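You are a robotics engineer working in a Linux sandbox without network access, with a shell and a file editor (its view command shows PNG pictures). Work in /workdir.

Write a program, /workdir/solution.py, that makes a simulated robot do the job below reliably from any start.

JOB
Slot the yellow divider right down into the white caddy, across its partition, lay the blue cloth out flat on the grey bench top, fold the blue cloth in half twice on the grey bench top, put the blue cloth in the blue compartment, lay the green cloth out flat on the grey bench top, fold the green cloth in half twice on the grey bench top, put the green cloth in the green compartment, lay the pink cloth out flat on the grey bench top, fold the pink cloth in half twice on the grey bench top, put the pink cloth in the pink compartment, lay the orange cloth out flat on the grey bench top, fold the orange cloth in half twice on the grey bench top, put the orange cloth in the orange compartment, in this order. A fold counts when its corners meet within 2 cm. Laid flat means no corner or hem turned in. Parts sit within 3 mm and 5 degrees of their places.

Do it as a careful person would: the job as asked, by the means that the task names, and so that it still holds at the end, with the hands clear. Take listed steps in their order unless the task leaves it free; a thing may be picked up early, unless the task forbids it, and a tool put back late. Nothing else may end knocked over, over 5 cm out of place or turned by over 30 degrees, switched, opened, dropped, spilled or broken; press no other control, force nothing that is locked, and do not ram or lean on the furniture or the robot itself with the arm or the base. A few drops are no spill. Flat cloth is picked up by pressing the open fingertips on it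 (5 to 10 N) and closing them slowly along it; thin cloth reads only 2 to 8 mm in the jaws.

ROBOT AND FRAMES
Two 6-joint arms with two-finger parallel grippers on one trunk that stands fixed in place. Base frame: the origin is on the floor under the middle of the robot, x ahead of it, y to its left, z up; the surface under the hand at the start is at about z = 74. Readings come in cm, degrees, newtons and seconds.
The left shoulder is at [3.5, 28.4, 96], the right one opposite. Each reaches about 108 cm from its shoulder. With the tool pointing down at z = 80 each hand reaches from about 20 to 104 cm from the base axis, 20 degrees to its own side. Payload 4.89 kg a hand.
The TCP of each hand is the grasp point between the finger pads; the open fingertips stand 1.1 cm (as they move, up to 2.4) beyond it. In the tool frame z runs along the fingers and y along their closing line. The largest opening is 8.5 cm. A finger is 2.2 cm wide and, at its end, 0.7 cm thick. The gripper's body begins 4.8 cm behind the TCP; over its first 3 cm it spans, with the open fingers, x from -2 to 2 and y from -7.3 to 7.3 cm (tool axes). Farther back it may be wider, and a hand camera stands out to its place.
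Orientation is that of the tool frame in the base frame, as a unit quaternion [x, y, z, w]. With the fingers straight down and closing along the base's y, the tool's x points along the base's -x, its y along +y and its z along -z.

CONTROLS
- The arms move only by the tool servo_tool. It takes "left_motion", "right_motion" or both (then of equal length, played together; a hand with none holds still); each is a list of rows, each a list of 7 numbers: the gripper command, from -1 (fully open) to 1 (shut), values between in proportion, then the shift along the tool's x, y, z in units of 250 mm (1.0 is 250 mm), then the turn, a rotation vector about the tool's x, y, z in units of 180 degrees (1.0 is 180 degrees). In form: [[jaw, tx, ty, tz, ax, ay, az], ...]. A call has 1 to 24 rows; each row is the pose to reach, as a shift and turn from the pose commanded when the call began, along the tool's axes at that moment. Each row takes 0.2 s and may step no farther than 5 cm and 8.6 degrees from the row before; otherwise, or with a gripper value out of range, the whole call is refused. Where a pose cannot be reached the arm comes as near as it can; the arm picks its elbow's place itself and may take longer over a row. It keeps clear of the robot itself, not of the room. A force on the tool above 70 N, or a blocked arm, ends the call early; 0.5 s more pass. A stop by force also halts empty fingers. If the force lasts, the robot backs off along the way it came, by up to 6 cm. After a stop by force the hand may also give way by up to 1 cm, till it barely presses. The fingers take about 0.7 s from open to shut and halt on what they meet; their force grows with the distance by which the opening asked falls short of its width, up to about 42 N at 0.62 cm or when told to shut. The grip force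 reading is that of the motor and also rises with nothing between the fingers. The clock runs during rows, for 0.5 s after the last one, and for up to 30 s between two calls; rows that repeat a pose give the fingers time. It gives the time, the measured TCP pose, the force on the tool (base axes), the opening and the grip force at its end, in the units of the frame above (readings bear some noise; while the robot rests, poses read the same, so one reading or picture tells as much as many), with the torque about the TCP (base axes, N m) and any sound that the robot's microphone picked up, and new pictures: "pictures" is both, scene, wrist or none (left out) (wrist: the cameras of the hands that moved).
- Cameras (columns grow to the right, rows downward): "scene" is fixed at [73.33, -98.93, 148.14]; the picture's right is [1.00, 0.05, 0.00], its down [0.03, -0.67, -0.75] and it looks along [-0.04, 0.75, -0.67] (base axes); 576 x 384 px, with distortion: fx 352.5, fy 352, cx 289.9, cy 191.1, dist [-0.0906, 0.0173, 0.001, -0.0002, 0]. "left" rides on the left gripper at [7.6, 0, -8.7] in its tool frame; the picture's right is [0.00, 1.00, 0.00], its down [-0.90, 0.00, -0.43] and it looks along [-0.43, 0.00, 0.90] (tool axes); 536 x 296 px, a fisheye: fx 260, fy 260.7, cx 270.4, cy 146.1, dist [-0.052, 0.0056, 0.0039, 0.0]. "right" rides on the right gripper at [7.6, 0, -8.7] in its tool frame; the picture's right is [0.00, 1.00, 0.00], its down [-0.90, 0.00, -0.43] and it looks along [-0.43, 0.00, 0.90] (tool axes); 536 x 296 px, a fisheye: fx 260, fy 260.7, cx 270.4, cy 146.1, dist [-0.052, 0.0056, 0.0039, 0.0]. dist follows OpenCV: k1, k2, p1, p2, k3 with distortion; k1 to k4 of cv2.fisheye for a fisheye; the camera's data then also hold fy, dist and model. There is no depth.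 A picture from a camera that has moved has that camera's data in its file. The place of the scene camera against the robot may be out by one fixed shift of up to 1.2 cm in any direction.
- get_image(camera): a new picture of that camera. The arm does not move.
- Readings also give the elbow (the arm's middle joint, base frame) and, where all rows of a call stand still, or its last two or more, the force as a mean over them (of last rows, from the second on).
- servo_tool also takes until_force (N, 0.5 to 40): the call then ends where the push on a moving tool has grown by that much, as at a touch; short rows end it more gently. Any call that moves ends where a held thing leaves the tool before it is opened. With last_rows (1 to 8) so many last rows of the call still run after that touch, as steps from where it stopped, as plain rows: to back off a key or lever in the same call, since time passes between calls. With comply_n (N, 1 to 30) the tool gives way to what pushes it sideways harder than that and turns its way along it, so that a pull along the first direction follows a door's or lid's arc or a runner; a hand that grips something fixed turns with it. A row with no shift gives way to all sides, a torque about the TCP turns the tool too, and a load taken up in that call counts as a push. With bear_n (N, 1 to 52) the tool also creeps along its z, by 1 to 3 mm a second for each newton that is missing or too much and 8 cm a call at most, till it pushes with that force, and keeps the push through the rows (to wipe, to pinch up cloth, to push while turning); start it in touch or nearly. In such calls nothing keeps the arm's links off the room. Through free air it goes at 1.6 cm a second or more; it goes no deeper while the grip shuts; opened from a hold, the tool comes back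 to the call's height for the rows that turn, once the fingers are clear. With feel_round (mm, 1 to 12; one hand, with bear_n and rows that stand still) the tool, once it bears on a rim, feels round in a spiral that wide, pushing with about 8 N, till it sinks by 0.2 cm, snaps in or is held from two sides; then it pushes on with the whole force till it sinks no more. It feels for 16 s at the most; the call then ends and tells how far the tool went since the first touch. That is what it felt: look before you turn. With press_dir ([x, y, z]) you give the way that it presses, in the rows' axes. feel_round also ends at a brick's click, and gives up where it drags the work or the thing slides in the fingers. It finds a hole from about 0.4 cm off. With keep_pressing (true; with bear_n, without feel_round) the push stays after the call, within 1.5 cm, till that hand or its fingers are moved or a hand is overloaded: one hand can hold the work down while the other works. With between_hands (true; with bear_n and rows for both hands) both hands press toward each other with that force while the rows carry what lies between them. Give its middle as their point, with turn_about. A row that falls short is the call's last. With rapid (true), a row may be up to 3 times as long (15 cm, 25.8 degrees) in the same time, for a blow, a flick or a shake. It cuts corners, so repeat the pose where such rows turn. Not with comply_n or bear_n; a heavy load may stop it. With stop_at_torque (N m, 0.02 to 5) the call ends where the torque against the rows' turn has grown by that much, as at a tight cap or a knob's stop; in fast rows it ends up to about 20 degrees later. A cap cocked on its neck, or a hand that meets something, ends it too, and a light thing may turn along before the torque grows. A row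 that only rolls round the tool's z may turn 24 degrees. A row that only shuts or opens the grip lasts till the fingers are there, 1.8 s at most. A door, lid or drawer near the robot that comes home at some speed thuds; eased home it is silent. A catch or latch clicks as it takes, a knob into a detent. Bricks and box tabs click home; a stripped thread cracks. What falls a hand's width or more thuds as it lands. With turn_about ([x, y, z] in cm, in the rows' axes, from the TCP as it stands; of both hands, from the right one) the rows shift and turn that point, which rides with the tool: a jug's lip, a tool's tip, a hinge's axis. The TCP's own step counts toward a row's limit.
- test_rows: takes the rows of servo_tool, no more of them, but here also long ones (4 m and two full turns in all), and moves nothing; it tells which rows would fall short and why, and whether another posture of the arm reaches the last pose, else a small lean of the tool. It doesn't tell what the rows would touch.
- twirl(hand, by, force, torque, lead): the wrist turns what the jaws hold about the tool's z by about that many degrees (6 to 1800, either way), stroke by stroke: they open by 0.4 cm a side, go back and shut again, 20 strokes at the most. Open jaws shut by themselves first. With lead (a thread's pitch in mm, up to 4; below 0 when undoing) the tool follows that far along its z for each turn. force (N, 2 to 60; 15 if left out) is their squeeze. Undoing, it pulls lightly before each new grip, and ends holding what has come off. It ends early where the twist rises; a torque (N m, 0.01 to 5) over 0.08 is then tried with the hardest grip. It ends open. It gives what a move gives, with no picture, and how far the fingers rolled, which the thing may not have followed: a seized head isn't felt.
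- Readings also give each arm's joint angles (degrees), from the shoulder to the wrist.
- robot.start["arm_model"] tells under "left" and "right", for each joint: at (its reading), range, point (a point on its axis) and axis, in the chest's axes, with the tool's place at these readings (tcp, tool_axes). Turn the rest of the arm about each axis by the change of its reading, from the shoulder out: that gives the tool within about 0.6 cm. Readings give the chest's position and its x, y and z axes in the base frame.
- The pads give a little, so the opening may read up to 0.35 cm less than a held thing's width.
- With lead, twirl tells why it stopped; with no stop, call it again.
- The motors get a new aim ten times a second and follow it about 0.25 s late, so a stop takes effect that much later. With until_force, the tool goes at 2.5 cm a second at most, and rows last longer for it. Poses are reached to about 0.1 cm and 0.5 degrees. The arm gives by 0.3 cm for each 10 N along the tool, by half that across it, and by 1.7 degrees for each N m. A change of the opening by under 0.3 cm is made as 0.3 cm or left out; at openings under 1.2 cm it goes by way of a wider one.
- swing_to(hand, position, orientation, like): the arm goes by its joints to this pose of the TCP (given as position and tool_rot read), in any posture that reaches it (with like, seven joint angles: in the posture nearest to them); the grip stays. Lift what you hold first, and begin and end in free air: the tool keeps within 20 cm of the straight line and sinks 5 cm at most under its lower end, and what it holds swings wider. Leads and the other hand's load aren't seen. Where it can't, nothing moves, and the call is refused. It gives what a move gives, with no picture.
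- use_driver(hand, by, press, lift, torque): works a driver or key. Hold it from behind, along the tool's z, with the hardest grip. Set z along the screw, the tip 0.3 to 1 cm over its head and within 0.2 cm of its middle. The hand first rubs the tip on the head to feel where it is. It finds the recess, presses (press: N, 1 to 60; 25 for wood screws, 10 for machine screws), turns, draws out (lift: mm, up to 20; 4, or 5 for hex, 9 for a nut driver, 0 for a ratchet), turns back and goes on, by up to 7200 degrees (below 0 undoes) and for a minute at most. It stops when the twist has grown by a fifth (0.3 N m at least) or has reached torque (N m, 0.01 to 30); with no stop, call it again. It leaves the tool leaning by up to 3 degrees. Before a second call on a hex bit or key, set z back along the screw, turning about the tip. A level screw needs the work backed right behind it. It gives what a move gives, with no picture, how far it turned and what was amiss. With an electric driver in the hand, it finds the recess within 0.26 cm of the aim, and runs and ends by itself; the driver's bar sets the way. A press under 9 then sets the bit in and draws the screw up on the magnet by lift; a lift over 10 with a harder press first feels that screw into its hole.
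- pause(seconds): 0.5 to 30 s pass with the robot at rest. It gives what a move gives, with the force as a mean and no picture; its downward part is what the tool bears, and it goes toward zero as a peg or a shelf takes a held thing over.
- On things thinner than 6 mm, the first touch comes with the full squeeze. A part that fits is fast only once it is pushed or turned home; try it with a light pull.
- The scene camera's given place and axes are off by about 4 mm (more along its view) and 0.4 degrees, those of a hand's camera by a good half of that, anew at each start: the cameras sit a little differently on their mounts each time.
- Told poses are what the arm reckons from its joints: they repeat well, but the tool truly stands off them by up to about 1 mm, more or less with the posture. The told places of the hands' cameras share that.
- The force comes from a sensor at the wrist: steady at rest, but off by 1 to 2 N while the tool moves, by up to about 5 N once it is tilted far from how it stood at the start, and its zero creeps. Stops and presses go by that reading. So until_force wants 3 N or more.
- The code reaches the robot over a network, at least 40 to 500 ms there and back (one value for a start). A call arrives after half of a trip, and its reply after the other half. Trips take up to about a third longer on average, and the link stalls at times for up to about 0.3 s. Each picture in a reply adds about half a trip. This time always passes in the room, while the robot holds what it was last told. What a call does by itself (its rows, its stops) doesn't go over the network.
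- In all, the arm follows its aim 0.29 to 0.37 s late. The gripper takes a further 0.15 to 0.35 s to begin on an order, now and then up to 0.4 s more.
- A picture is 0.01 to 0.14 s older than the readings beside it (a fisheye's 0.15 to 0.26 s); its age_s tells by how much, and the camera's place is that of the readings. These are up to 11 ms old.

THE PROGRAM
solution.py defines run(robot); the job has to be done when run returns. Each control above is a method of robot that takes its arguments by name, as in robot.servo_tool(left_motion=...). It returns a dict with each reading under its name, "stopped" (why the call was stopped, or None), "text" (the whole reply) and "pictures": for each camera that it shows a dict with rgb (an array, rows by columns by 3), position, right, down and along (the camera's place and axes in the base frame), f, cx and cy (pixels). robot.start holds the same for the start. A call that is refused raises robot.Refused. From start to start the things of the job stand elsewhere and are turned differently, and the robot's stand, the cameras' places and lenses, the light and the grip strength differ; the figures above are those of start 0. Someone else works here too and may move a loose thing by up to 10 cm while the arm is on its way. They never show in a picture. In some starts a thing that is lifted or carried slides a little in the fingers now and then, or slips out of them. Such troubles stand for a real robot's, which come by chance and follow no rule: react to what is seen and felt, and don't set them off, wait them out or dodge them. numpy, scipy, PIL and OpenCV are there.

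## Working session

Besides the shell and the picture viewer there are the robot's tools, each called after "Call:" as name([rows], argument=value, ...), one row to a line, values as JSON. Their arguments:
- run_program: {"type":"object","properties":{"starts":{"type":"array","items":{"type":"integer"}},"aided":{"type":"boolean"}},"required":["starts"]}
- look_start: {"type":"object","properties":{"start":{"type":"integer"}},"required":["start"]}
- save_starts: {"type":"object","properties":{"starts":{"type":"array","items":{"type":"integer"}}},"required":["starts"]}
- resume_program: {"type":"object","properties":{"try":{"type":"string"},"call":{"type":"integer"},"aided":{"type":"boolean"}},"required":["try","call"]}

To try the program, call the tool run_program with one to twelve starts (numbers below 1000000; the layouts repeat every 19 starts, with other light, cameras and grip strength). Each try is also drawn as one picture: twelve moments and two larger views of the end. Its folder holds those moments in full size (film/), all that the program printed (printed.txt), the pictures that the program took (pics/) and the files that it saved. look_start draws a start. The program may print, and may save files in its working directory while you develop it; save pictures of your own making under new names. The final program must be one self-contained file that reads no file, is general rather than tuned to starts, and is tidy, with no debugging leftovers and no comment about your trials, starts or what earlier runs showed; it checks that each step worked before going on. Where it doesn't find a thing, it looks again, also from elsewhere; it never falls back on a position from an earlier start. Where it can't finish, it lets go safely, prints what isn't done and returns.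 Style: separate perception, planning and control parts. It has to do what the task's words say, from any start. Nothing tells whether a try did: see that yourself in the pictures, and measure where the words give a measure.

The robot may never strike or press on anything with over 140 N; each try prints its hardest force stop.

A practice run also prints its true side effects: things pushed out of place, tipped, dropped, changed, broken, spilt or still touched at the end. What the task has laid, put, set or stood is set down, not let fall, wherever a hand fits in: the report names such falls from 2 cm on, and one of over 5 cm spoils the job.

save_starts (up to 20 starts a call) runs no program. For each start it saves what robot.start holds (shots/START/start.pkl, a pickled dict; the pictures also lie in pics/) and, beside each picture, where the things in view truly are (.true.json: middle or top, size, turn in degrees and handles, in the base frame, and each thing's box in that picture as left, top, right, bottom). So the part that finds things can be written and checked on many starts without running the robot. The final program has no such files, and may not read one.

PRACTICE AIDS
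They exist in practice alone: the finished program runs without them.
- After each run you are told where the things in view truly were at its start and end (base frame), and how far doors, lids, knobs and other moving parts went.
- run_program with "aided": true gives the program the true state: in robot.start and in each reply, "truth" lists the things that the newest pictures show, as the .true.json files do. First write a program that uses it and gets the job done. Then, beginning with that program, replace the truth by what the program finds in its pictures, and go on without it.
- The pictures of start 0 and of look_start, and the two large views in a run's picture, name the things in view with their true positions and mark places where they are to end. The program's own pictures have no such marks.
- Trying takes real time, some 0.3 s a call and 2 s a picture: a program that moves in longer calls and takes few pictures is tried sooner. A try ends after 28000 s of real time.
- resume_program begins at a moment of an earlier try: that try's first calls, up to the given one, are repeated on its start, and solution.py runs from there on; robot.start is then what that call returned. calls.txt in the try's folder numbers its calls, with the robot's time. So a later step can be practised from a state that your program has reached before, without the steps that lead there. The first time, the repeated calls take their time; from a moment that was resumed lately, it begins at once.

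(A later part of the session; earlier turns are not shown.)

Call:
run_program(starts=[117,119,120,121,122,123], aided=true)

```text
start 117: the program ran to its end; ended at 163 s after 63 calls; force stops 0; side effects: none; picture: runs/014_start117/film.png
truly, at the start (base frame, cm): yellow divider middle [49.0, -21.0, 77.2], turned -90.0 degrees; blue cloth middle [39.8, 20.2, 75.8], its own corners [[44.8, 21.9, 74.1], [37.1, 24.3, 74.1], [30.1, 11.2, 74.3], [50.0, 14.9, 74.1]], 36% lying open; grey bench top top [55.0, -12.7, 74.0], turned -90.0 degrees; blue compartment top [40.6, -33.6, 74.4], turned -90.0 degrees; green cloth middle [60.5, 28.4, 75.6], its own corners [[64.5, 20.8, 74.1], [68.3, 32.6, 75.7], [51.0, 37.6, 74.1], [49.9, 19.9, 76.7]], 46% lying open; green compartment top [40.6, -50.4, 74.4], turned -90.0 degrees; pink cloth middle [67.0, 11.3, 75.5], its own corners [[63.3, 19.5, 74.1], [63.6, 12.1, 74.1], [72.3, -0.2, 74.1], [75.3, 4.7, 74.8]], 24% lying open; pink compartment top [57.4, -33.6, 74.4], turned -90.0 degrees; orange cloth middle [71.2, -12.5, 75.5], its own corners [[69.2, -3.5, 74.1], [75.4, -11.4, 74.1], [76.0, -22.7, 74.5], [59.4, -9.6, 74.1]], 38% lying open; orange compartment top [57.4, -50.4, 74.4], turned -90.0 degrees; divider stand middle [49.0, -21.0, 75.1], turned -90.0 degrees; white cloth caddy middle [49.0, -42.0, 76.0], turned -90.0 degrees
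truly, at the end (base frame, cm): yellow divider middle [48.8, -42.0, 77.0], turned -90.0 degrees; blue cloth middle [46.8, 5.4, 74.4], its own corners [[59.7, -5.9, 74.1], [57.7, 15.4, 74.1], [36.7, 17.0, 74.2], [36.0, -6.1, 74.1]], 86% lying open; grey bench top top [55.0, -12.7, 74.0], turned -90.0 degrees; blue compartment top [40.5, -33.7, 74.4], turned -90.0 degrees; green cloth middle [60.5, 28.3, 75.6], its own corners [[64.5, 20.8, 74.1], [68.3, 32.6, 75.7], [50.9, 37.7, 74.1], [50.0, 18.9, 76.1]], 48% lying open; green compartment top [40.5, -50.5, 74.4], turned -90.0 degrees; pink cloth middle [67.1, 11.3, 75.4], its own corners [[63.3, 19.5, 74.1], [63.6, 12.1, 74.1], [72.3, -0.2, 74.1], [75.3, 4.7, 74.7]], 24% lying open; pink compartment top [57.3, -33.6, 74.4], turned -90.0 degrees; orange cloth middle [71.2, -12.5, 75.5], its own corners [[69.2, -3.5, 74.1], [75.4, -11.4, 74.1], [76.0, -22.7, 74.5], [59.5, -9.5, 74.1]], 38% lying open; orange compartment top [57.3, -50.4, 74.4], turned -90.0 degrees; divider stand middle [49.0, -21.0, 75.1], turned -90.0 degrees

start 119: the program ran to its end; ended at 200 s after 81 calls; force stops 0; side effects: none; picture: runs/014_start119/film.png
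truly, at the start (base frame, cm): yellow divider middle [59.0, -21.0, 77.2], turned -90.0 degrees; blue cloth middle [49.7, 20.2, 75.8], its own corners [[54.8, 21.9, 74.1], [47.1, 24.4, 74.1], [40.1, 11.2, 74.3], [60.0, 14.9, 74.1]], 36% lying open; grey bench top top [65.0, -12.7, 74.0], turned -90.0 degrees; blue compartment top [50.6, -33.6, 74.4], turned -90.0 degrees; green cloth middle [68.7, 31.4, 75.6], its own corners [[72.4, 31.2, 74.1], [70.9, 25.7, 75.1], [74.0, 28.1, 77.6], [72.6, 41.5, 74.1]], 23% lying open; green compartment top [50.6, -50.4, 74.4], turned -90.0 degrees; pink cloth middle [82.3, 12.7, 75.6], its own corners [[77.6, 19.3, 74.1], [76.0, 10.8, 74.1], [89.5, 2.1, 74.1], [92.6, 12.0, 74.4]], 28% lying open; pink compartment top [67.4, -33.6, 74.4], turned -90.0 degrees; orange cloth middle [81.2, -12.5, 75.5], its own corners [[79.2, -3.4, 74.1], [85.4, -11.4, 74.1], [86.0, -22.7, 74.5], [69.4, -9.6, 74.1]], 38% lying open; orange compartment top [67.4, -50.4, 74.4], turned -90.0 degrees; white cloth caddy middle [59.0, -42.0, 76.0], turned -90.0 degrees; divider stand middle [59.0, -21.0, 75.1], turned -90.0 degrees
truly, at the end (base frame, cm): yellow divider middle [58.8, -41.9, 77.0], turned -90.0 degrees; blue cloth middle [50.3, -33.3, 75.0], its own corners [[54.9, -26.5, 74.5], [56.5, -28.0, 75.0], [56.9, -29.0, 74.7], [56.0, -28.6, 76.0]], 26% lying open; grey bench top top [65.0, -12.7, 74.0], turned -90.0 degrees; blue compartment top [50.4, -33.6, 74.4], turned -90.0 degrees; green cloth middle [68.7, 31.4, 75.6], its own corners [[72.4, 31.2, 74.1], [70.9, 25.7, 75.1], [74.0, 28.1, 77.6], [72.6, 41.5, 74.1]], 23% lying open; green compartment top [50.5, -50.4, 74.4], turned -90.0 degrees; pink cloth middle [82.3, 12.7,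 75.5], its own corners [[77.6, 19.3, 74.1], [76.0, 10.9, 74.1], [89.5, 2.1, 74.1], [92.6, 12.0, 74.4]], 28% lying open; pink compartment top [67.2, -33.5, 74.4], turned -90.0 degrees; orange cloth middle [81.2, -12.5, 75.5], its own corners [[79.2, -3.4, 74.1], [85.4, -11.4, 74.1], [86.0, -22.7, 74.5], [69.5, -9.5, 74.1]], 38% lying open; orange compartment top [67.3, -50.3, 74.4], turned -90.0 degrees; white cloth caddy middle [58.8, -41.9, 76.0], turned -90.0 degrees; divider stand middle [59.0, -21.0, 75.1], turned -90.0 degrees

start 120: the program ran to its end; ended at 198 s after 75 calls; force stops 0; side effects: none; picture: runs/014_start120/film.png
truly, at the start (base frame, cm): yellow divider middle [64.0, -11.0, 77.2], turned -90.0 degrees; blue cloth middle [54.7, 30.2, 75.8], its own corners [[59.8, 31.9, 74.1], [52.1, 34.4, 74.1], [45.1, 21.2, 74.3], [65.0, 24.9, 74.1]], 36% lying open; grey bench top top [70.0, -2.7, 74.0], turned -90.0 degrees; blue compartment top [55.6, -23.6, 74.4], turned -90.0 degrees; green cloth middle [74.6, 41.9, 75.8], its own corners [[77.3, 41.0, 74.1], [74.7, 34.8, 75.9], [80.1, 39.6, 77.0], [76.5, 53.4, 74.1]], 23% lying open; green compartment top [55.6, -40.4, 74.4], turned -90.0 degrees; pink cloth middle [87.3, 23.2, 75.5], its own corners [[83.5, 29.7, 74.1], [82.3, 21.4, 74.1], [92.1, 11.0, 74.1], [97.1, 23.5, 74.5]], 30% lying open; pink compartment top [72.4, -23.6, 74.4], turned -90.0 degrees; orange cloth middle [86.2, -2.5, 75.5], its own corners [[84.2, 6.6, 74.1], [90.4, -1.4, 74.1], [91.0, -12.7, 74.5], [74.4, 0.4, 74.1]], 38% lying open; orange compartment top [72.4, -40.4, 74.4], turned -90.0 degrees; divider stand middle [64.0, -11.0, 75.1], turned -90.0 degrees; white cloth caddy middle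 [64.0, -32.0, 76.0], turned -90.0 degrees
truly, at the end (base frame, cm): yellow divider middle [63.8, -31.9, 77.0], turned -90.0 degrees; blue cloth middle [56.6, -23.4, 74.8], its own corners [[62.7, -30.0, 74.6], [62.4, -28.5, 74.5], [63.0, -28.5, 74.6], [62.8, -29.8, 74.5]], 27% lying open; grey bench top top [70.0, -2.7, 74.0], turned -90.0 degrees; blue compartment top [55.4, -23.5, 74.4], turned -90.0 degrees; green cloth middle [74.6, 41.9, 75.8], its own corners [[77.3, 41.0, 74.1], [74.7, 34.8, 75.9], [80.1, 39.6, 77.0], [76.5, 53.4, 74.1]], 23% lying open; green compartment top [55.4, -40.3, 74.4], turned -90.0 degrees; pink cloth middle [87.3, 23.2, 75.5], its own corners [[83.5, 29.7, 74.1], [82.3, 21.4, 74.1], [92.1, 11.0, 74.1], [97.1, 23.5, 74.5]], 30% lying open; pink compartment top [72.2, -23.4, 74.4], turned -90.0 degrees; orange cloth middle [86.2, -2.5, 75.5], its own corners [[84.2, 6.6, 74.1], [90.4, -1.4, 74.1], [91.0, -12.7, 74.5], [74.5, 0.5, 74.1]], 38% lying open; orange compartment top [72.2, -40.2, 74.4], turned -90.0 degrees; divider stand middle [64.0, -10.9, 75.1], turned -90.0 degrees; white cloth caddy middle [63.8, -31.8, 76.0], turned -90.0 degrees

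start 121: the program ran to its end; ended at 219 s after 73 calls; force stops 0; side effects: none; picture: runs/014_start121/film.png
truly, at the start (base frame, cm): yellow divider middle [69.0, -21.0, 77.2], turned -90.0 degrees; blue cloth middle [59.7, 20.2, 75.8], its own corners [[64.8, 21.9, 74.1], [57.1, 24.4, 74.1], [50.1, 11.2, 74.3], [70.0, 14.9, 74.1]], 36% lying open; grey bench top top [75.0, -12.7, 74.0], turned -90.0 degrees; blue compartment top [60.6, -33.6, 74.4], turned -90.0 degrees; green cloth middle [78.9, 31.6, 75.9], its own corners [[82.5, 31.7, 74.1], [79.4, 25.6, 77.6], [84.2, 27.3, 76.5], [82.5, 41.9, 74.1]], 23% lying open; green compartment top [60.6, -50.4, 74.4], turned -90.0 degrees; pink cloth middle [89.5, 9.6, 75.3], its own corners [[85.5, 15.8, 74.3], [85.7, 7.3, 74.1], [94.9, -1.4, 74.1], [100.4, 7.4, 74.3]], 29% lying open; pink compartment top [77.4, -33.6, 74.4], turned -90.0 degrees; orange cloth middle [91.2, -12.5, 75.5], its own corners [[89.2, -3.4, 74.1], [95.4, -11.4, 74.1], [96.0, -22.7, 74.5], [79.4, -9.6, 74.1]], 38% lying open; orange compartment top [77.4, -50.4, 74.4], turned -90.0 degrees; white cloth caddy middle [69.0, -42.0, 76.0], turned -90.0 degrees; divider stand middle [69.0, -21.0, 75.1], turned -90.0 degrees
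truly, at the end (base frame, cm): yellow divider middle [68.8, -41.9, 77.0], turned -90.0 degrees; blue cloth middle [61.8, -33.5, 74.8], its own corners [[68.4, -39.6, 75.5], [67.8, -38.9, 74.5], [68.3, -38.8, 74.7], [68.3, -39.4, 74.9]], 27% lying open; grey bench top top [75.0, -12.7, 74.0], turned -90.0 degrees; blue compartment top [60.5, -33.5, 74.4], turned -90.0 degrees; green cloth middle [78.9, 31.6, 75.9], its own corners [[82.5, 31.7, 74.1], [79.4, 25.6, 77.6], [84.2, 27.3, 76.5], [82.5, 41.9, 74.1]], 23% lying open; green compartment top [60.5, -50.3, 74.4], turned -90.0 degrees; pink cloth middle [89.5, 9.6, 75.3], its own corners [[85.5, 15.8, 74.3], [85.7, 7.3, 74.1], [94.9, -1.4, 74.1], [100.4, 7.4, 74.3]], 29% lying open; pink compartment top [77.3, -33.5, 74.4], turned -90.0 degrees; orange cloth middle [91.2, -12.5, 75.5], its own corners [[89.2, -3.4, 74.1], [95.4, -11.4, 74.1], [96.0, -22.7, 74.5], [79.5, -9.5, 74.1]], 38% lying open; orange compartment top [77.3, -50.3, 74.4], turned -90.0 degrees; white cloth caddy middle [68.9, -41.9, 76.0], turned -90.0 degrees; divider stand middle [69.0, -20.9, 75.1], turned -90.0 degrees

start 122: the program ran to its end; ended at 151 s after 65 calls; force stops 0; side effects: cloth blue is still touched; picture: runs/014_start122/film.png
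truly, at the start (base frame, cm): yellow divider middle [64.0, -16.0, 77.2], turned -90.0 degrees; blue cloth middle [54.8, 25.2, 75.8], its own corners [[59.8, 26.9, 74.1], [52.1, 29.3, 74.1], [45.1, 16.2, 74.3], [65.0, 19.9, 74.1]], 36% lying open; grey bench top top [70.0, -7.7, 74.0], turned -90.0 degrees; blue compartment top [55.6, -28.6, 74.4], turned -90.0 degrees; green cloth middle [80.2, 33.5, 75.7], its own corners [[83.4, 33.5, 74.1], [79.5, 27.1, 74.4], [86.2, 29.6, 76.4], [86.4, 42.1, 74.1]], 23% lying open; green compartment top [55.6, -45.4, 74.4], turned -90.0 degrees; pink cloth middle [84.8, 13.3, 75.5], its own corners [[80.5, 20.4, 74.1], [79.2, 12.7, 74.1], [91.3, 2.4, 74.2], [93.4, 7.7, 75.2]], 25% lying open; pink compartment top [72.4, -28.6, 74.4], turned -90.0 degrees; orange cloth middle [86.2, -7.5, 75.5], its own corners [[84.2, 1.4, 74.1], [90.4, -6.4, 74.1], [91.0, -17.7, 74.5], [74.4, -4.6, 74.1]], 38% lying open; orange compartment top [72.4, -45.4, 74.4], turned -90.0 degrees; divider stand middle [64.0, -16.0, 75.1], turned -90.0 degrees; white cloth caddy middle [64.0, -37.0, 76.0], turned -90.0 degrees
truly, at the end (base frame, cm): yellow divider middle [63.8, -36.9, 77.0], turned -90.0 degrees; blue cloth middle [51.8, 10.3, 74.0], its own corners [[58.7, 26.8, 74.2], [67.6, 3.0, 74.1], [48.5, -4.2, 75.5], [37.6, 16.9, 70.4]], 89% lying open; grey bench top top [70.0, -7.7, 74.0], turned -90.0 degrees; blue compartment top [55.4, -28.5, 74.4], turned -90.0 degrees; green cloth middle [80.2, 33.5, 75.7], its own corners [[83.4, 33.5, 74.1], [79.5, 27.1, 74.4], [86.2, 29.6, 76.4], [86.4, 42.1, 74.1]], 23% lying open; green compartment top [55.4, -45.3, 74.4], turned -90.0 degrees; pink cloth middle [84.8, 13.3, 75.4], its own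 corners [[80.5, 20.4, 74.1], [79.2, 12.8, 74.1], [91.3, 2.4, 74.2], [93.4, 7.7, 75.1]], 25% lying open; pink compartment top [72.2, -28.5, 74.4], turned -90.0 degrees; orange cloth middle [86.2, -7.5, 75.5], its own corners [[84.2, 1.4, 74.1], [90.4, -6.4, 74.1], [91.0, -17.7, 74.5], [74.5, -4.6, 74.1]], 38% lying open; orange compartment top [72.2, -45.3, 74.4], turned -90.0 degrees; divider stand middle [64.0, -15.9, 75.1], turned -90.0 degrees

start 123: the program ran to its end; ended at 178 s after 63 calls; force stops 0; side effects: none; picture: runs/014_start123/film.png
truly, at the start (base frame, cm): yellow divider middle [54.0, -16.0, 77.2], turned -90.0 degrees; blue cloth middle [44.8, 25.2, 75.8], its own corners [[49.8, 26.9, 74.1], [42.1, 29.3, 74.1], [35.1, 16.2, 74.3], [55.0, 19.9, 74.1]], 36% lying open; grey bench top top [60.0, -7.7, 74.0], turned -90.0 degrees; blue compartment top [45.6, -28.6, 74.4], turned -90.0 degrees; green cloth middle [63.8, 36.5, 75.6], its own corners [[67.5, 36.3, 74.1], [65.3, 29.6, 74.3], [69.4, 35.0, 77.9], [67.6, 46.0, 74.1]], 23% lying open; green compartment top [45.6, -45.4, 74.4], turned -90.0 degrees; pink cloth middle [76.7, 16.8, 75.6], its own corners [[73.0, 23.8, 74.1], [71.7, 15.9, 74.1], [82.7, 5.8, 74.1], [85.5, 11.7, 75.4]], 24% lying open; pink compartment top [62.4, -28.6, 74.4], turned -90.0 degrees; orange cloth middle [76.2, -7.5, 75.5], its own corners [[74.2, 1.5, 74.1], [80.4, -6.4, 74.1], [81.0, -17.7, 74.5], [64.4, -4.6, 74.1]], 38% lying open; orange compartment top [62.4, -45.4, 74.4], turned -90.0 degrees; divider stand middle [54.0, -16.0, 75.1], turned -90.0 degrees; white cloth caddy middle [54.0, -37.0, 76.0], turned -90.0 degrees
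truly, at the end (base frame, cm): yellow divider middle [53.7, -37.0, 77.0], turned -90.0 degrees; blue cloth middle [54.3, 15.3, 74.3], its own corners [[64.7, 24.3, 74.1], [40.7, 25.8, 75.2], [43.9, 2.8, 75.6], [68.5, 4.5, 74.1]], 94% lying open; grey bench top top [60.0, -7.7, 74.0], turned -90.0 degrees; blue compartment top [45.3, -28.5, 74.4], turned -90.0 degrees; green cloth middle [63.8, 36.5, 75.6], its own corners [[67.5, 36.3, 74.1], [65.3, 29.6, 74.3], [69.4, 35.0, 77.9], [67.6, 46.0, 74.1]], 23% lying open; green compartment top [45.3, -45.3, 74.4], turned -90.0 degrees; pink cloth middle [76.7, 16.8, 75.6], its own corners [[73.0, 23.8, 74.1], [71.7, 15.9, 74.1], [82.7, 5.8, 74.1], [85.5, 11.7, 75.4]], 24% lying open; pink compartment top [62.1, -28.6, 74.4], turned -90.0 degrees; orange cloth middle [76.2, -7.5, 75.5], its own corners [[74.2, 1.5, 74.1], [80.4, -6.4, 74.1], [81.0, -17.7, 74.5], [64.5, -4.6, 74.1]], 38% lying open; orange compartment top [62.1, -45.4, 74.4], turned -90.0 degrees; white cloth caddy middle [53.7, -37.0, 76.0], turned -90.0 degrees; divider stand middle [54.0, -16.0, 75.1], turned -90.0 degrees
```

```bash
cd /workdir && python3 sheet.py 014 9
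```

```text
== 014_start117
VAR FLOOR 74.41137907167904 74.32000959998079 [-1.13 0.17 3.08] 
VAR DIV [49.29 -21.05 77.29] -0.04 [49.08 -42.03 74.32] -0.05 
VAR DIV 1.0 
VAR CAD [49.08 -42. 74.32] TRUE yellow divider [48.6 -42.0 82.0] -90.0 3 
VAR SLOT [-0.05 -0.01 0.59] TRUE yellow divider [48.8 -42.0 77.0] -90.0 0 TRUE white cloth caddy [48.9 -42.1 76.0] -90.0 0 
30 blue 0.15 | t67 0.36 > 1 H way-65 tilt0 splay0 tests1 0.1s W [0.24] 
39 blue 0.15 | t93 0.69 > 2 H way180 tilt0 splay0 tests1 0.0s W [0.24 0.28] SPAN 21.8 
49 blue 0.15 | t123 [25.5 25. 24.8 25.1] 10.2 | T [24.4 21.4 2.3 17.5 17.8 23.5] [0.1 0.7 0.1 0.1] 0.72 top1.9 > 2 H way0 tilt0 splay0 tests1 0.0s W [0.68 0.24] SPAN 18.3 
59 blue 0.15 | t152 [25.5 24.4 24.1 25.1] 2.5 | T [20.8 22.1 23.8 23.5 33.2 30.5] [0.1 0.1 0.4 0.1] 0.87 top2.2 STROKE [56. 11.] 89 2.2 STROKE [47. 11.] 89 2.4 
VAR E | T" dist(colour)) ~~~~~~~~~~~~^^^^^^^^ File "solution.py" line 1366 in put_away cloth way = self.lay_flat(colour) ~~~~~~~~~~~~~^^^^^^^^ File "solution.py" line 1363 in lay_flat raise Trouble("it would not lie flat") <run_path>.Trouble: it would not lie flat 
== 014_start119
VAR FLOOR 74.39090513663234 74.3800047999952 [-1.54 -0.1 3.96] 
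VAR DIV [59.39 -20.93 77.31] 0.0 [59.23 -41.91 74.38] 0.03 
VAR DIV 1.0 
VAR CAD [59.23 -41.88 74.38] TRUE yellow divider [58.6 -41.9 82.2] -90.0 2 
VAR SLOT [-0. -0.01 0.51] TRUE yellow divider [58.8 -41.9 77.0] -90.0 0 TRUE white cloth caddy [58.8 -41.9 76.0] -90.0 0 
30 blue 0.15 | t64 0.36 > 2 E2 way180 tilt40 splay10 tests1 0.0s W [0.2 0.2] SPAN 19.1 
43 blue 0.15 | t103 [25.1 22.6 25.3 22.6] 0.5 | T [25.6 20.6 25.1 20.7 33.0 32.4] [0.2 0.1 1.4 0.9] 0.9 top1.4 STROKE [45. 16.] -179 2.6 STROKE [45. -3.] -179 2.6 
51 blue 0.15 | t120 [25.4 24.9 25.2 25.2] 0.5 | T [25.6 24.9 25.0 25.6 36.0 35.5] [0.2 0.1 0.1 0.5] 0.98 top1.1 > 2 way-120 tilt35 splay0 tests1 0.0s W [0.23 0.23] 
61 blue 0.4 | t146 [25.5 12.3 25.8 12.7] 0.9 | T [25.5 2.3 25.6 2.8 25.9 25.4] [0.3 0.1 0.1 0.1] 0.51 top1.2 > 2 [5.3 1.9 0 7 0] way180 tilt0 splay6 tests1 0.0s W [0.52 1.0] 
71 blue 0.7 | t174 [12.7 12.1 13.8 12.8] 1.3 | T [1.6 2.4 1.7 3.6 3.9 2.6] [0.1 0.3 0.4 0.4] 0.27 top2.6 
81 blue 1.0 | DONE | T [2.2 1.1 1.0 2.4 3.2 0.8] [0.5 1. 0.7 2. ] 0.26 top2.6 
== 014_start120
VAR FLOOR 74.5689866301548 74.41999999999999 [-1.72 -0.07 4.21] 
VAR DIV [64.24 -10.93 77.37] -0.12 [64.08 -31.92 74.42] -0.07 
VAR DIV 1.0 
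VAR CAD [64.07 -31.94 74.42] TRUE yellow divider [63.5 -31.9 82.0] -90.0 3 
VAR SLOT [-0.02 0.06 0.5 ] TRUE yellow divider [63.8 -31.9 77.0] -90.0 0 TRUE white cloth caddy [63.8 -31.8 76.0] -90.0 0 
30 blue 0.15 | t67 0.36 > 2 E3 way180 tilt40 splay10 tests1 0.0s W [0.23 0.23] SPAN 19.2 
45 blue 0.15 | t113 [25.3 25.2 25. 25.2] 0.7 | T [25.5 24.9 25.0 25.1 35.7 35.4] [0.1 0.1 0.1 0.4] 0.98 top1.2 > 2 way120 tilt35 splay0 tests1 0.0s W [0.23 0.23] 
56 blue 0.4 | t138 [25.6 11.8 25.2 13. ] 0.5 | T [25.2 4.7 25.1 0.3 25.4 24.9] [0.2 0.1 0.1 0.1] 0.51 top1.7 > 2 [5.3 1.9 0 7 0] way-180 tilt0 splay6 tests1 0.0s W [0.44 0.4] 
67 blue 0.7 | t170 [13. 13. 12.7 12.7] 0.6 | T [1.9 1.5 1.3 0.3 1.5 1.6] [0.9 0.9 0.3 0.8] 0.26 top1.8 
75 blue 1.0 | DONE | T [1.5 0.6 1.3 0.2 1.5 1.4] [0.6 0.5 0.6 0.5] 0.27 top2.0 
== 014_start121
VAR FLOOR 74.39837915716353 74.3700191998464 [-0.52 0.37 4.13] 
VAR DIV [69.23 -20.82 77.31] 0.04 [69.11 -41.83 74.37] 0.1 
VAR DIV 1.0 
VAR CAD [69.11 -41.83 74.37] TRUE yellow divider [68.6 -41.9 82.0] -90.0 3 
VAR SLOT [-0. -0.03 0.57] TRUE yellow divider [68.8 -41.9 77.0] -90.0 0 TRUE white cloth caddy [68.9 -41.9 76.0] -90.0 0 
30 blue 0.15 | t77 0.36 > 2 E3 way180 tilt40 splay10 tests1 0.0s W [0.2 0.2] SPAN 18.8 
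44 blue 0.15 | t123 [25.2 25.1 25.3 25. ] 0.5 | T [25.4 25.1 24.5 25.2 35.9 35.0] [0.3 0.1 0.7 0.9] 0.98 top1.1 > 2 way120 tilt35 splay0 tests1 0.0s W [0.24 0.24] 
54 blue 0.4 | t154 [25.6 12.6 25.3 12.7] 0.3 | T [25.3 0.3 25.4 0.4 25.5 25.1] [0.7 0.3 0.1 0.1] 0.52 top0.8 > 2 [5.3 1.9 16 7 0] way-180 tilt0 splay16 tests1 0.0s W [0.48 0.52] 
64 blue 0.7 | t186 [12.8 12.9 12.9 12.4] 0.2 | T [1.2 0.7 0.4 0.2 0.5 1.1] [1. 0.2 0.2 0.7] 0.25 top2.0 
73 blue 1.0 | DONE | T [0.9 0.5 0.6 0.2 0.8 0.7] [1.5 0.5 0.7 0.9] 0.27 top2.0 
== 014_start122
VAR FLOOR 74.32922525921164 74.33999999999999 [-0.53 -0.13 4.13] 
VAR DIV [64.39 -15.97 77.29] -0.04 [64.2 -36.96 74.34] 0.02 
VAR DIV 1.0 
VAR CAD [64.24 -36.96 74.34] TRUE yellow divider [63.5 -37.0 82.0] -90.0 3 
VAR SLOT [-0.01 0.02 0.61] TRUE yellow divider [63.8 -36.9 77.0] -90.0 0 TRUE white cloth caddy [63.8 -36.9 76.0] -90.0 0 
30 blue 0.15 | t65 0.36 > 2 E2 way180 tilt40 splay10 tests1 0.0s W [0.2 0.2] SPAN 18.0 
43 blue 0.15 | t105 [25.1 23. 25.2 23.2] 2.1 | T [25.6 20.4 24.8 17.4 33.0 29.8] [0.2 0.1 0.7 0.5] 0.85 top1.7 STROKE [45. 18.] -171 4.1 STROKE [47. -1.] -171 2.5 STROKE [47. 8.] -171 1.8 
55 blue 0.15 | t130 [25.4 22.4 25. 22.7] 1.5 | T [25.4 20.3 24.3 23.3 32.6 33.4] [0.2 0.1 1.4 -2.2] 0.89 top1.4 STROKE [40. 17.] 154 2.0 
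62 blue 0.15 | t143 [25.5 22.5 25. 22.5] 2.1 | T [25.4 20.3 23.8 23.3 32.7 32.9] [0.2 0.1 1.5 -3.7] 0.89 top1.5 STROKE [42. 18.] 112 1.6 
VAR E | T" dist(colour)) ~~~~~~~~~~~~^^^^^^^^ File "solution.py" line 1366 in put_away cloth way = self.lay_flat(colour) ~~~~~~~~~~~~~^^^^^^^^ File "solution.py" line 1363 in lay_flat raise Trouble("it would not lie flat") <run_path>.Trouble: it would not lie flat 
== 014_start123
VAR FLOOR 74.38131800441093 74.37000959994239 [-1.1 0.58 4.77] 
VAR DIV [54.15 -15.97 77.32] -0.04 [53.97 -36.98 74.37] 0.01 
VAR DIV 1.0 
VAR CAD [53.96 -36.97 74.37] TRUE yellow divider [53.4 -37.0 82.0] -90.0 3 
VAR SLOT [0.02 0. 0.51] TRUE yellow divider [53.7 -37.0 77.0] -90.0 0 TRUE white cloth caddy [53.7 -37.0 76.0] -90.0 0 
30 blue 0.15 | t71 0.36 > 1 H way-65 tilt0 splay0 tests1 0.1s W [0.23] 
41 blue 0.15 | t107 0.44 > 2 H way0 tilt0 splay0 tests1 0.0s W [0.23 0.64] SPAN 16.2 
51 blue 0.15 | t139 0.48 > 2 H way0 tilt0 splay0 tests1 0.0s W [0.96 0.48] SPAN 14.7 
61 blue 0.15 | t170 [25.1 25.3 24.7 25.1] 2.6 | T [23.4 23.0 24.3 20.2 28.7 35.2] [0.1 1.4 1.6 0.1] 0.94 top2.0 STROKE [63. 23.] 86 2.0 
VAR E | T" dist(colour)) ~~~~~~~~~~~~^^^^^^^^ File "solution.py" line 1366 in put_away cloth way = self.lay_flat(colour) ~~~~~~~~~~~~~^^^^^^^^ File "solution.py" line 1363 in lay_flat raise Trouble("it would not lie flat") <run_path>.Trouble: it would not lie flat 
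```

```bash
cd /workdir && cat src/p4_clothplan.py
```

```text
# ---- handling the divider --------------------------------------------------------------

DIVIDER_GRIP = np.array([-1.9, 0.0, 2.3])  # beside the middle, so that the fingers clear the partition


def divider_grip(divider, opening=0.0):
    return Pose(divider.to_base(DIVIDER_GRIP), divider.yaw, -divider.dip, opening)


def slotting(caddy):
    """The hand's poses that work the divider in: one end first, weaving so that it finds slots and notches."""
    slot = Placed(caddy.position, wrap(caddy.yaw, 180))
    home = DIVIDER_SIZE[2] / 2
    rim, notch = home + CADDY_HEIGHT - CADDY_FLOOR, home + (CADDY_HEIGHT - CADDY_FLOOR) / 2

    def weave(first, last, swing, count):
        return [point + (-1) ** k * np.array([*swing, 0, 0]) for k, point in enumerate(np.linspace(first, last, count))]

    points = [(-0.3, 0, rim + 1.6, 3), *weave((-0.3, 0, rim + 0.9, 3), (-0.3, 0, rim + 0.3, 3), (0, 0.25), 6),
              *weave((-0.15, 0, rim + 0.15, 3), (0.6, 0, rim - 0.4, 3), (0, 0.25), 8),
              *weave((0.6, 0, rim - 0.4, 2), (0.6, 0, rim - 0.6, 0), (0, 0.2), 6),
              *weave((0, 0, notch + 0.15, 0), (0, 0, notch - 0.3, 0), (0.3, 0), 5), (0, 0, notch - 0.6, 0),
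              (0, 0, home - 0.4, 0)]
    return [divider_grip(Placed(slot.to_base(point[:3]), slot.yaw, point[3])) for point in points]


# ---- handling cloth --------------------------------------------------------------------

P = dict(lay="E2", w2=5.3, inset2=1.9, splay2=0, press2=7, tilt2=0)
IN_JAWS = 1.7  # how much of a pinched cloth is drawn up between the fingers
HEM = 2.3  # how far from its edge a cloth is pinched


@dataclass(frozen=True)
class Track:
    """A straight way over a surface for one hand, or for two side by side."""
    origin: np.ndarray
    way: np.ndarray
    yaws: dict
    sense: float = 0.0  # 1 where the left hand keeps to the left of the way, -1 where the right one does
    span: float = 0.0
    splay: float = 0.0  # how far two hands lean away from each other

    def at(self, along, height, tilt=0.0, opening=0.0, wider=0.0):
        """The hands' poses at a point of the track; with a positive tilt the wrists go ahead."""
        poses = {}
        for hand, yaw in self.yaws.items():
            outward = self.sense * SIDE[hand] * leftward(self.way)
            xy = self.origin[:2] + along * self.way + outward * (self.span + wider) / 2
            poses[hand] = touching(xy, self.origin[2] + height, yaw, opening, tilt * self.way + self.splay * outward)
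        return poses

    def moved(self, middle, by, ahead):
        """The track turned by an angle, with its origin so far ahead of a place."""
        way = direction(heading(self.way) + by)
        return replace(self, origin=middle + ahead * at_height(way, 0), way=way,
                       yaws={hand: yaw + by for hand, yaw in self.yaws.items()})


@dataclass(frozen=True)
class Laying:
    """How a cloth is taken up, hung from the hands and laid down along a track, up to the track's origin."""
    grips: dict
    track: Track
    free: float  # how far the cloth hangs below the fingertips
    drag: float = 4.0  # how far its end is drawn over the surface
    tilt: float = 0.0
    height: float = 0.3

    def hanging(self, wider=0.0):
        return self.track.at(-self.free - self.drag - 2, self.free + 2.5, wider=wider)

    def ascent(self, reach):
        high, low = ({hand: pose.raised(by).but(opening=0.0) for hand, pose in self.grips.items()} for by in (12.5, 6))
        return [high if reach.allows(high) else low, self.hanging()]

    def descent(self):
        at, free = self.track.at, self.free
        return [at(-free - self.drag, free), at(-free - self.drag + 2, free - 1.5), at(-free, free - 3),
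                at(-1.5, 3, self.tilt), at(0, self.height, self.tilt)]

    def retreat(self, opening):
        return self.track.at(0.3 + self.tilt / 12, self.height + 3.6 - self.tilt / 16, self.tilt, opening)

    def landmarks(self, reach):
        return [self.grips, *self.ascent(reach), self.descent()[-1], self.retreat(2.4)]

    def suits(self, reach):
        stages = [reach.with_rests(stage) for stage in self.landmarks(reach)]
        return reach.allows(*stages) and reach.passes(*stages[1:3])


def in_order(options):
    return [plan for _, plan in sorted(options, key=lambda option: option[0])]


def work_spot(bench, colour, reach):
    """The place with the most room for the flat cloth where both hands can work on it."""
    steps = np.arange(-20, 20.1, bench.CELL)
    margin = np.maximum(abs(steps)[:, None], abs(steps)) - CLOTH_SIDE / 2
    crowding = cv2.filter2D(bench.hindrance(colour), -1, np.float32(np.exp(-np.maximum(margin - 1, 0) / 2)))
    cost = crowding * bench.CELL ** 2 + 0.04 * norm(bench.xy - [55, 0]) ** 2
    for index in np.argsort(cost, axis=None)[:4000:5]:
        spot = at_height(bench.xy.reshape(-1, 2)[index], reach.bench_z)
        track = Track(spot, direction(0), {"left": -90, "right": 90}, 1, 20)
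        if reach.allows(track.at(CLOTH_SIDE / 2 + 6, CLOTH_SIDE)):
            return spot
    raise Trouble("there is no room on the bench")


def bite(corner, forward):
    """Where to pinch beside a corner so as to hold one of its sides level, and the way that side runs."""
    side = corner.ahead if forward else corner.behind
    inward = leftward(side) if forward else -leftward(side)
    other = corner.behind if forward else corner.ahead
    along, across = (2.5, 1.7) if P["lay"] == "H" else (2.8, HEM)
    narrowing = np.clip(across * (other @ side) / max(other @ inward, 0.3), -0.5, 2.0)
    return corner.tip + (along + narrowing) * side + across * inward, side, inward


def two_hand_spreads(first, second, spot, reach):
    """The ways to spread a cloth by the hem between two corners, the easiest first."""
    bites = bite(first, True), bite(second, False)
    options = []
    H = P["lay"] == "H"
    for sense, flips, lean, tilt in itertools.product((1, -1), ((0, 0), (0, 1), (1, 0)), (0, 10, 18), (0,) if H else (40, 25)):
        held = dict(zip(HANDS, bites[::-sense if H else sense]))
        chord = held["right"][0] - held["left"][0]
        swing, span = wrap(heading(chord) + 90), np.clip(norm(chord), 14, 19)
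        yaws = {hand: -SIDE[hand] * 180 * flip if H else SIDE[hand] * (180 * flip - 90) for hand, flip in zip(HANDS, flips)}
        free = CLOTH_SIDE - HEM - IN_JAWS
        track = Track(spot, np.array([sense, 0.0]), yaws, sense, span, 0 if H else 2 * (19 - span)
                      ).moved(spot, 0, CLOTH_SIDE / 2 - 1.7 if H else free - CLOTH_SIDE / 2)
        grips = {}
        for hand, (place, side, _) in held.items():
            yaw = yaws[hand] + swing + wrap(heading(side) - heading(SIDE[hand] * chord))
            grips[hand] = touching(place, spot[2], yaw, 3.6, -lean * direction(yaw) * (direction(yaw) @ side))
        if abs(swing) < 125 and reach.allows(grips):
            cost = abs(swing) + 60 * sum(flips) + 2 * lean + 15 * sense - 3 * tilt - 8 * min(reach.gap(grips), 5)
            options.append((cost, Laying(grips, track, free + 2 * H, tilt=tilt, height=1.5 if H else 0.3)))
    return in_order(options)


def one_hand_spreads(corner, spot, reach, crowding):
    """The ways to hang a cloth from one corner and lay it down again, the easiest first."""
    half = CLOTH_SIDE / np.sqrt(2)
    free = 2 * half - HEM - IN_JAWS - 1
    options = []
    H = P["lay"] == "H"
    for hand, forward, lean, facing in itertools.product(HANDS, (True, False), (0, 15, -15), (1, -1)):
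        place, side, inward = bite(corner, forward)
        yaw = wrap(heading(facing * (inward if H else side)), about=reach.bearing(hand, place))
        grips = {hand: touching(place, spot[2], yaw, 3.6, lean * direction(yaw))}
        if not reach.allows(grips, {hand: grips[hand].raised(7)}):
            continue
        for bearing, shift in itertools.product((-115, -90, -65, 65, 90, 115), (-5, 0, 5, 10)):
            middle = spot + [0, shift, 0]
            by = wrap(yaw + bearing - heading(-inward if H else inward), about=reach.bearing(hand, middle)) - yaw
            track = Track(middle, -inward if H else inward, {hand: yaw}).moved(middle, by, free - half)
            cost = (crowding(rectangle(middle, bearing, 2 * half + 12, 20)) + abs(by) / 15 + abs(shift) + abs(lean)
                    + abs(abs(bearing) - 90) / 6 - min(corner.straight[forward], 8))
            options.append((cost, Laying(grips, track, free, tilt=0 if H else 30, height=1.5 if H else 0.3)))
    return in_order(options)


def pair_promise(cloth, first, second):
    """How likely two corners, anticlockwise in this order, are the two ends of a hem that isn't turned in."""
    chord = second.tip - first.tip
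    run = (second.place - first.place) % cloth.perimeter
    bends = [abs(wrap(heading(way) - heading(chord))) for way in (first.ahead, -second.behind)]
    doubt = ((max(norm(chord) - CLOTH_SIDE - 0.5, 0) / 1.5) ** 2 + (max(run - CLOTH_SIDE - 1, 0) / 7) ** 2
             + (max(CLOTH_SIDE - 3 - run, 0) / 3.5) ** 2 + (max(max(bends) - 45, 0) / 30) ** 2)
    if cloth.opened > 0.72:
        doubt += min(max(CLOTH_SIDE - 1 - np.ptp(cross(unit(chord), cloth.outline)), 0), 3) * 2
    return np.sqrt(first.promise * second.promise) * (np.exp(-doubt / 2) + 0.02) * (13 < norm(chord) < 33)


def spreads(cloth, spot, reach, crowding, shunned, lifted):
    """The ways to open a cloth out, the most promising first. They keep off places where a pinch has failed."""
    hull = cv2.convexHull(np.float32(cloth.outline))[:, 0]
    corners = []
    for corner in cloth.corners():
        promise = corner.promise + (0.15 if lifted else 0.02) * corner.pointed * (depth_inside(hull, corner.tip) < 1)
        promise *= 0.3 ** sum(norm(corner.tip - place) < 5 for place in shunned)
        corners.append(replace(corner, promise=promise / (1 + crowding(rectangle(corner.tip, 0, 5, 5)) / 4)))
    choices = [(-pair_promise(cloth, *pair), pair) for pair in itertools.permutations(corners, 2)]
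    choices += [(-corner.promise * (0.03 if lifted else 0.2) * min(norm(corner.tip - cloth.middle) / 14, 1.2),
                 (corner,)) for corner in corners]
    for chosen in in_order(choice for choice in choices if choice[0] < 0):
        plans = two_hand_spreads(*chosen, spot, reach) if len(chosen) == 2 else one_hand_spreads(
            *chosen, spot, reach, crowding)
        yield from itertools.islice((plan for plan in plans if plan.suits(reach)), 4)


def stroke(place, outward, reach, now):
    """The track on which one hand strokes outward over a place at a cloth's edge, or None."""
    options = []
    for hand, quarter in itertools.product(HANDS, (90, -90)):
        yaw = wrap(heading(outward) + quarter, about=reach.bearing(hand, place))
        track = Track(at_height(place, reach.bench_z), outward, {hand: yaw})
        if reach.allows(track.at(-8, 5), track.at(6, 5)):
            options.append((abs(yaw - now[hand].yaw) / 2 + norm(place - now[hand].xy), track))
    return next(iter(in_order(options)), None)


def midlines(frame, z, inset):
    """The tracks that put both hands on a midline of a frame, with their cameras outward."""
    middles = (frame + np.roll(frame, -1, 0)) / 2 - frame.mean(0)
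    for to_left, sense in itertools.product(middles, (1, -1)):
        swing = wrap(heading(to_left) - 90)
        if abs(swing) < 100:
            yield Track(at_height(frame.mean(0), z), -sense * leftward(unit(to_left)),
                        {hand: swing - 90 * SIDE[hand] for hand in HANDS}, sense, 2 * (norm(to_left) - inset)), swing


def first_folds(cloth, spot, toward):
    """The ways to lift the flat cloth by its midline and lay it down doubled, turned to suit the second fold."""
    free = CLOTH_SIDE / 2 - IN_JAWS
    options = []
    for (line, swing), across, tilt in itertools.product(midlines(cloth.frame(), spot[2], 1.9),
                                                         (-75, -60, -45, 45, 60, 75), (35, 20)):
        track = line.moved(spot, across - swing, free + 0.7 - CLOTH_SIDE / 4)
        cost = abs(swing) + abs(across - swing) / 4 + abs(abs(across) - 65) - 2 * tilt - 15 * (line.way @ toward)
        options.append((cost, Laying(line.at(0, 0, 0, 3.4), track, free, 4.2, tilt, 1.6)))
    return in_order(options)


def second_folds(cloth, spot):
    """The ways to lift the doubled cloth by its short midline and lay it down doubled again."""
    free = CLOTH_SIDE / 2 - 2.6
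    options = []
    for (line, swing), splay in itertools.product(midlines(cloth.frame(), spot[2], P["inset2"]), (6, 9, 12, 16, 20)):
        if line.span < CLOTH_SIDE / 2 and splay >= P["splay2"]:
            line = replace(line, splay=splay)
            track = line.moved(spot, -swing, free + 0.7 - CLOTH_SIDE / 4)
            cost = 5 * splay + abs(swing) + 5 * line.sense * np.sign(spot[0] - 48)
            options.append((cost, Laying(line.at(0, 0.3, 0, P["w2"]), track, free, 6, P["tilt2"], 0.9)))
    return in_order(options)


def clamping(track):
    """The stages in which a hand takes a folded cloth by its crease, one finger sliding under it."""
    return [track.at(along, height, 30, opening) for along, height, opening in (
        (3, 0.4, 4), (2, 0.4, 4), (0.7, 0.4, 4), (0.3, 0.3, 3), (0, 0.2, 2), (0, 0.4, 1.4), *[(0, 0.8, 0)] * 3)]


def stowings(fold, goal, reach):
    """The ways to take a folded cloth from where a fold left it, and lay it down about a goal."""
    options = []
    for hand, quarter, side in itertools.product(HANDS, (90, -90), (0, 90, 180, 270)):
        yaw = wrap(heading(fold.track.way) + quarter, about=reach.bearing(hand, fold.track.origin))
        crease = Track(fold.track.origin, fold.track.way, {hand: yaw})
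        by = wrap(goal.yaw + side + quarter, about=reach.bearing(hand, goal.position)) - yaw
        plan = Laying(clamping(crease)[0], crease.moved(goal.position, by, fold.free - 6), fold.free, 4.5, 0, 1.2)
        options.append((abs(by) + abs(yaw) / 4 + norm(goal.position - reach.base[hand]), (plan, crease)))
    return in_order(options)
```

```bash
cd /workdir && cat src/p5_control.py src/p6_hands.py
```

```text
# ======================================================================================
# Control
# ======================================================================================

class Arms:
    """Moves the hands through poses of the base frame, and takes pictures."""

    MOST_ROWS = 24
    LEAST_OPENING = 1.4  # the fingers reach narrower openings only by a slow detour

    def __init__(self, robot):
        self.robot = robot
        self.reply = robot.start
        self.opening = {hand: self.width(hand) if self.width(hand) > 1.0 else 0.0 for hand in HANDS}
        self.tint = {}
        self.mount_error = {}

    def width(self, hand):
        return min(self.reply[f"{hand}_gripper_width"], FULL_OPENING)

    def force(self, hand):
        return np.array(self.reply.get(f"{hand}_mean force", self.reply[f"{hand}_contact_force"]))

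    def pose(self, hand):
        axes = Rotation.from_quat(self.reply[f"{hand}_tool_rot"]).as_matrix()
        yaw, pitch, roll = Rotation.from_matrix(axes @ np.diag([-1.0, 1.0, -1.0])).as_euler("ZYX", degrees=True)
        joints = self.reply[f"{hand}_joint angles"]
        yaw = wrap(yaw, about=SIDE[hand] * (joints[-1] - joints[0]))
        return Pose(np.array(self.reply[f"{hand}_position"], float), yaw, -pitch, self.opening[hand], roll)

    def poses(self, hands=HANDS):
        return {hand: self.pose(hand) for hand in hands}

    def view_of(self, camera, picture):
        if camera not in self.tint:
            self.tint[camera] = View.tint_of(picture)
        return View(picture, self.tint[camera], self.mount_error.get(camera))

    def look(self, camera):
        return self.view_of(camera, self.robot.get_image(camera=camera)["pictures"][camera])

    def jaw_command(self, opening):
        return 1 - 2 * np.clip(opening, self.LEAST_OPENING, FULL_OPENING) / FULL_OPENING if opening > 0.01 else 1.0

    def rows(self, paths):
        """The controls' arguments for equally long lists of poses, one row for each."""
        motions = {}
        for hand, now in self.poses(paths).items():
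            rows, turned = motions.setdefault(f"{hand}_motion", []), np.zeros(3)
            for pose in paths[hand]:
                short = Rotation.from_matrix(now.axes.T @ pose.axes).as_rotvec() / np.pi
                long = short - 2 * unit(short)
                turned = short if norm(short - turned) <= norm(long - turned) else long
                shift = now.axes.T @ (pose.position - now.position) / 25.0
                rows.append(np.r_[self.jaw_command(pose.opening), shift, turned].tolist())
        return motions

    def paths(self, stages, step, step_turn=8.0):
        """Divides the straight ways between stages into rows. Each stage gives poses for the same hands."""
        paths = {hand: [pose] for hand, pose in self.poses(stages[0]).items()}
        for stage in stages:
            legs = {hand: (paths[hand][-1], stage[hand]) for hand in paths}
            count = int(np.ceil(max(max(norm(b.position - a.position) / step, 1,
                                        np.hypot(abs(b.yaw - a.yaw) + abs(b.roll - a.roll), b.lean - a.lean) / step_turn)
                                    for a, b in legs.values())))
            for hand, (a, b) in legs.items():
                paths[hand] += [a.toward(b, (row + 1) / count) for row in range(count)]
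        return {hand: path[1:] for hand, path in paths.items()}

    def can_follow(self, stages):
        """Asks the robot whether the arms would get through the stages."""
        paths = {hand: path[:self.MOST_ROWS] for hand, path in self.paths(stages, 100, 120).items()}
        try:
            reply = self.robot.test_rows(**self.rows(paths))
        except self.robot.Refused:
            return True
        return not any(f"{hand} hand would fall short" in reply for hand in HANDS)

    def play(self, paths, **options):
        """Plays equally long lists of poses. Gives why it stopped, or None."""
        try:
            self.reply = self.robot.servo_tool(**self.rows(paths), **options)
        except self.robot.Refused as refusal:
            raise Trouble(f"a move was refused ({refusal})") from refusal
        for hand, path in paths.items():
            self.opening[hand] = path[-1].opening
        return self.reply["stopped"]

    def move(self, stages, step=4.5, **options):
        """Moves hands together along straight lines through stages. Gives why it stopped, or None."""
        paths = self.paths(stages, step)
        while any(paths.values()):
            part = {hand: path[:self.MOST_ROWS] for hand, path in paths.items()}
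            stopped, done = self.play(part, **options), self.MOST_ROWS
            if stopped and "left the tool" in stopped and all(self.opening[hand] > 0 for hand in part):
                done = int(np.argmin(sum(norm([pose.position for pose in path] - self.pose(hand).position)
                                         for hand, path in part.items())))
            elif stopped:
                return stopped
            elif "bear_n" not in options and not all(self.is_at(hand, path[-1]) for hand, path in part.items()):
                return "a hand fell short of its goal"
            paths = {hand: path[done:] for hand, path in paths.items()}
        return None

    def is_at(self, hand, goal):
        now = self.pose(hand)
        return norm(now.position - goal.position) < 1.0 and abs(now.yaw - goal.yaw) + abs(now.lean - goal.lean) < 5

    def follow(self, stages, **options):
        """A move that has to reach its end."""
        stopped = self.move(stages, **options)
        if stopped:
            raise Trouble(stopped)

    def shut(self, hands, rows=3, **options):
        """Shuts the fingers in even steps, with the hands at rest."""
        return self.play({hand: [now.but(opening=width) for width in
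                                 (*np.linspace(now.opening, self.LEAST_OPENING, rows), 0.0, 0.0)]
                          for hand, now in self.poses(hands).items()}, **options)

    def open(self, hands, opening):
        self.play({hand: [now.but(opening=opening)] * 2 for hand, now in self.poses(hands).items()})


class Hands:
    """What the hands do over the bench."""

    def __init__(self, arms, reach):
        self.arms, self.reach = arms, reach

    def route(self, stages):
        """The way for both hands to the first of some stages, and on through the others."""
        now = self.arms.poses()
        return self.reach.route(now, stages[0]) + [self.reach.with_rests(stage, now) for stage in stages[1:]]

    def travel(self, *stages):
        """Takes hands through stages; a hand that has no part in them rests."""
        route = self.route(stages)
        moving = [hand for hand in HANDS if hand in stages[0] or not all(self.arms.is_at(hand, stage[hand])
                                                                         for stage in route)]
        self.arms.follow([{hand: stage[hand] for hand in moving} for stage in route])

    def can_do(self, laying):
        return laying.suits(self.reach) and self.arms.can_follow(self.route(laying.landmarks(self.reach)))

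    def lifts(self, hands, *heights):
        return [{hand: now.raised(height) for hand, now in self.arms.poses(hands).items()} for height in heights]

    def holding(self):
        return [hand for hand in HANDS if self.arms.opening[hand] == 0 and self.arms.width(hand) > 0.02]

    def check_hold(self, hands):
        if len(self.holding()) < len(hands):
            raise Trouble("the fingers hold nothing")

    def pinch(self, poses, press=7.0):
        """Presses the open fingertips on cloth, shuts them along it and lifts a little."""
        self.travel(*({hand: pose.raised(height) for hand, pose in poses.items()} for height in (0.9, 0.4, 0.18)))
        self.arms.shut(poses, rows=int(1.4 * max(pose.opening for pose in poses.values()) + 0.6), bear_n=press)
        self.arms.move(self.lifts(poses, 0.25, 0.3, 0.35, 0.5, 3))

    def lay(self, plan, opening=2.4):
        """Lays the hanging cloth down and lets go of it."""
        self.check_hold(plan.grips)
        self.arms.follow(plan.descent(), step=2.7)
        self.arms.open(plan.grips, opening)
        self.arms.follow([plan.retreat(opening)], step=2)

    def fold(self, plan, press=7):
        self.pinch(plan.grips, press)
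        self.check_hold(plan.grips)
        self.arms.follow(plan.ascent(self.reach), step=2.7)
        self.lay(plan)

    def spread(self, plan):
        """Lifts a pinched cloth till it hangs free, and lays it down along the plan's track."""
        self.check_hold(plan.grips)
        self.arms.follow(plan.ascent(self.reach), step=4)
        if len(plan.grips) == 2:
            plan = self.stretch(plan)
        if P["lay"] == "H":
            at = plan.track.at
            self.arms.follow(plan.descent() + [at(0, 0.8, wider=-0.8), at(0, 0.2, wider=-1.5)], step=2.7)
            self.arms.follow([at(0, 0.2, 0, w, 0.9 * w - 1.5) for w in np.linspace(1.4, 6, 7)], bear_n=4)
        else:
            self.lay(plan, 1.5)
            self.stroke(plan.track.moved(plan.track.origin, 0, IN_JAWS), HEM, P["lay"])

    def stretch(self, plan):
        """Draws the hands apart till the cloth between them is just taut. Gives the plan for that span."""
        plan = replace(plan, track=replace(plan.track, span=CLOTH_SIDE * 1.3, splay=0))
        self.arms.move([plan.hanging()], step=0.2, until_force=3)
        left, right = self.arms.poses().values()
        span = norm(left.tips - right.tips) - 0.4
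        return replace(plan, track=replace(plan.track, span=span, splay=max(2 * (17 - span), 0)))

    def stroke(self, track, depth, mode="E3"):
        """Turns a hem or corner out that lies folded back from the track's origin."""
        start = -depth - 3.2
        self.travel(track.at(start, 1.2, 0, 1.5))
        if mode == "E3" and depth < 3.5:
            self.arms.follow([track.at(start, 0.2, -3.5, 1.5)], step=0.6)
            self.arms.follow([track.at(start + 0.6 * (w - 1.5), 0.2, -3.5, w) for w in (1.5, *np.linspace(1.5, 8.5, 10), 8.5)], bear_n=5)
        else:
            self.arms.follow([track.at(along, height, 0, 1.5) for along, height in
                              ((start, 0.3), (-1.5, 0.3), (depth + 1.5, 2.8))], step=1.2)

    def stow(self, plan, crease):
        """Clamps a folded cloth by its crease, carries it and lays it down."""
        stages = clamping(crease)
        self.travel(*stages)
        self.check_hold(plan.grips)
        high = plan.free + CADDY_HEIGHT + 4
        over = {hand: pose.at(z=crease.origin[2] + high + FINGERTIP) for hand, pose in plan.hanging().items()}
        self.arms.follow([crease.at(-4, plan.free), crease.at(-4, high), over, plan.hanging()], step=2.7)
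        self.lay(plan)

    def feel(self, hand, point, yaw, press=4):
        """Presses the shut fingertips on a surface at about a point. Gives the surface's height."""
        pose = touching(point, point[2], yaw)
        self.travel({hand: pose.raised(1.2)})
        self.arms.move([{hand: pose.raised(-1.0)}], step=0.2, until_force=press)
        self.arms.move(self.lifts([hand], 0, 0, 0), bear_n=press)
        return self.arms.pose(hand).tips[2]

    def slot(self, hand, poses):
        """Works the held divider down through the poses till it stops, and lets go."""
        self.arms.move([{hand: pose} for pose in poses], step=0.3, until_force=18)
        self.arms.open([hand], 3.0)

    def let_go(self):
        """Sets down whatever the hands hold, and clears them."""
        holding = self.holding()
        if holding:
            low = self.reach.bench_z + FINGERTIP + 1.5
            self.arms.move([{hand: now.at(z=min(low, now.position[2])) for hand, now in self.arms.poses(holding).items()}],
                           step=0.5, until_force=5)
        self.arms.open(HANDS, 4.0)
        self.arms.move([{hand: self.reach.drawn_in(hand, now.raised(8)) for hand, now in self.arms.poses().items()}])
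```

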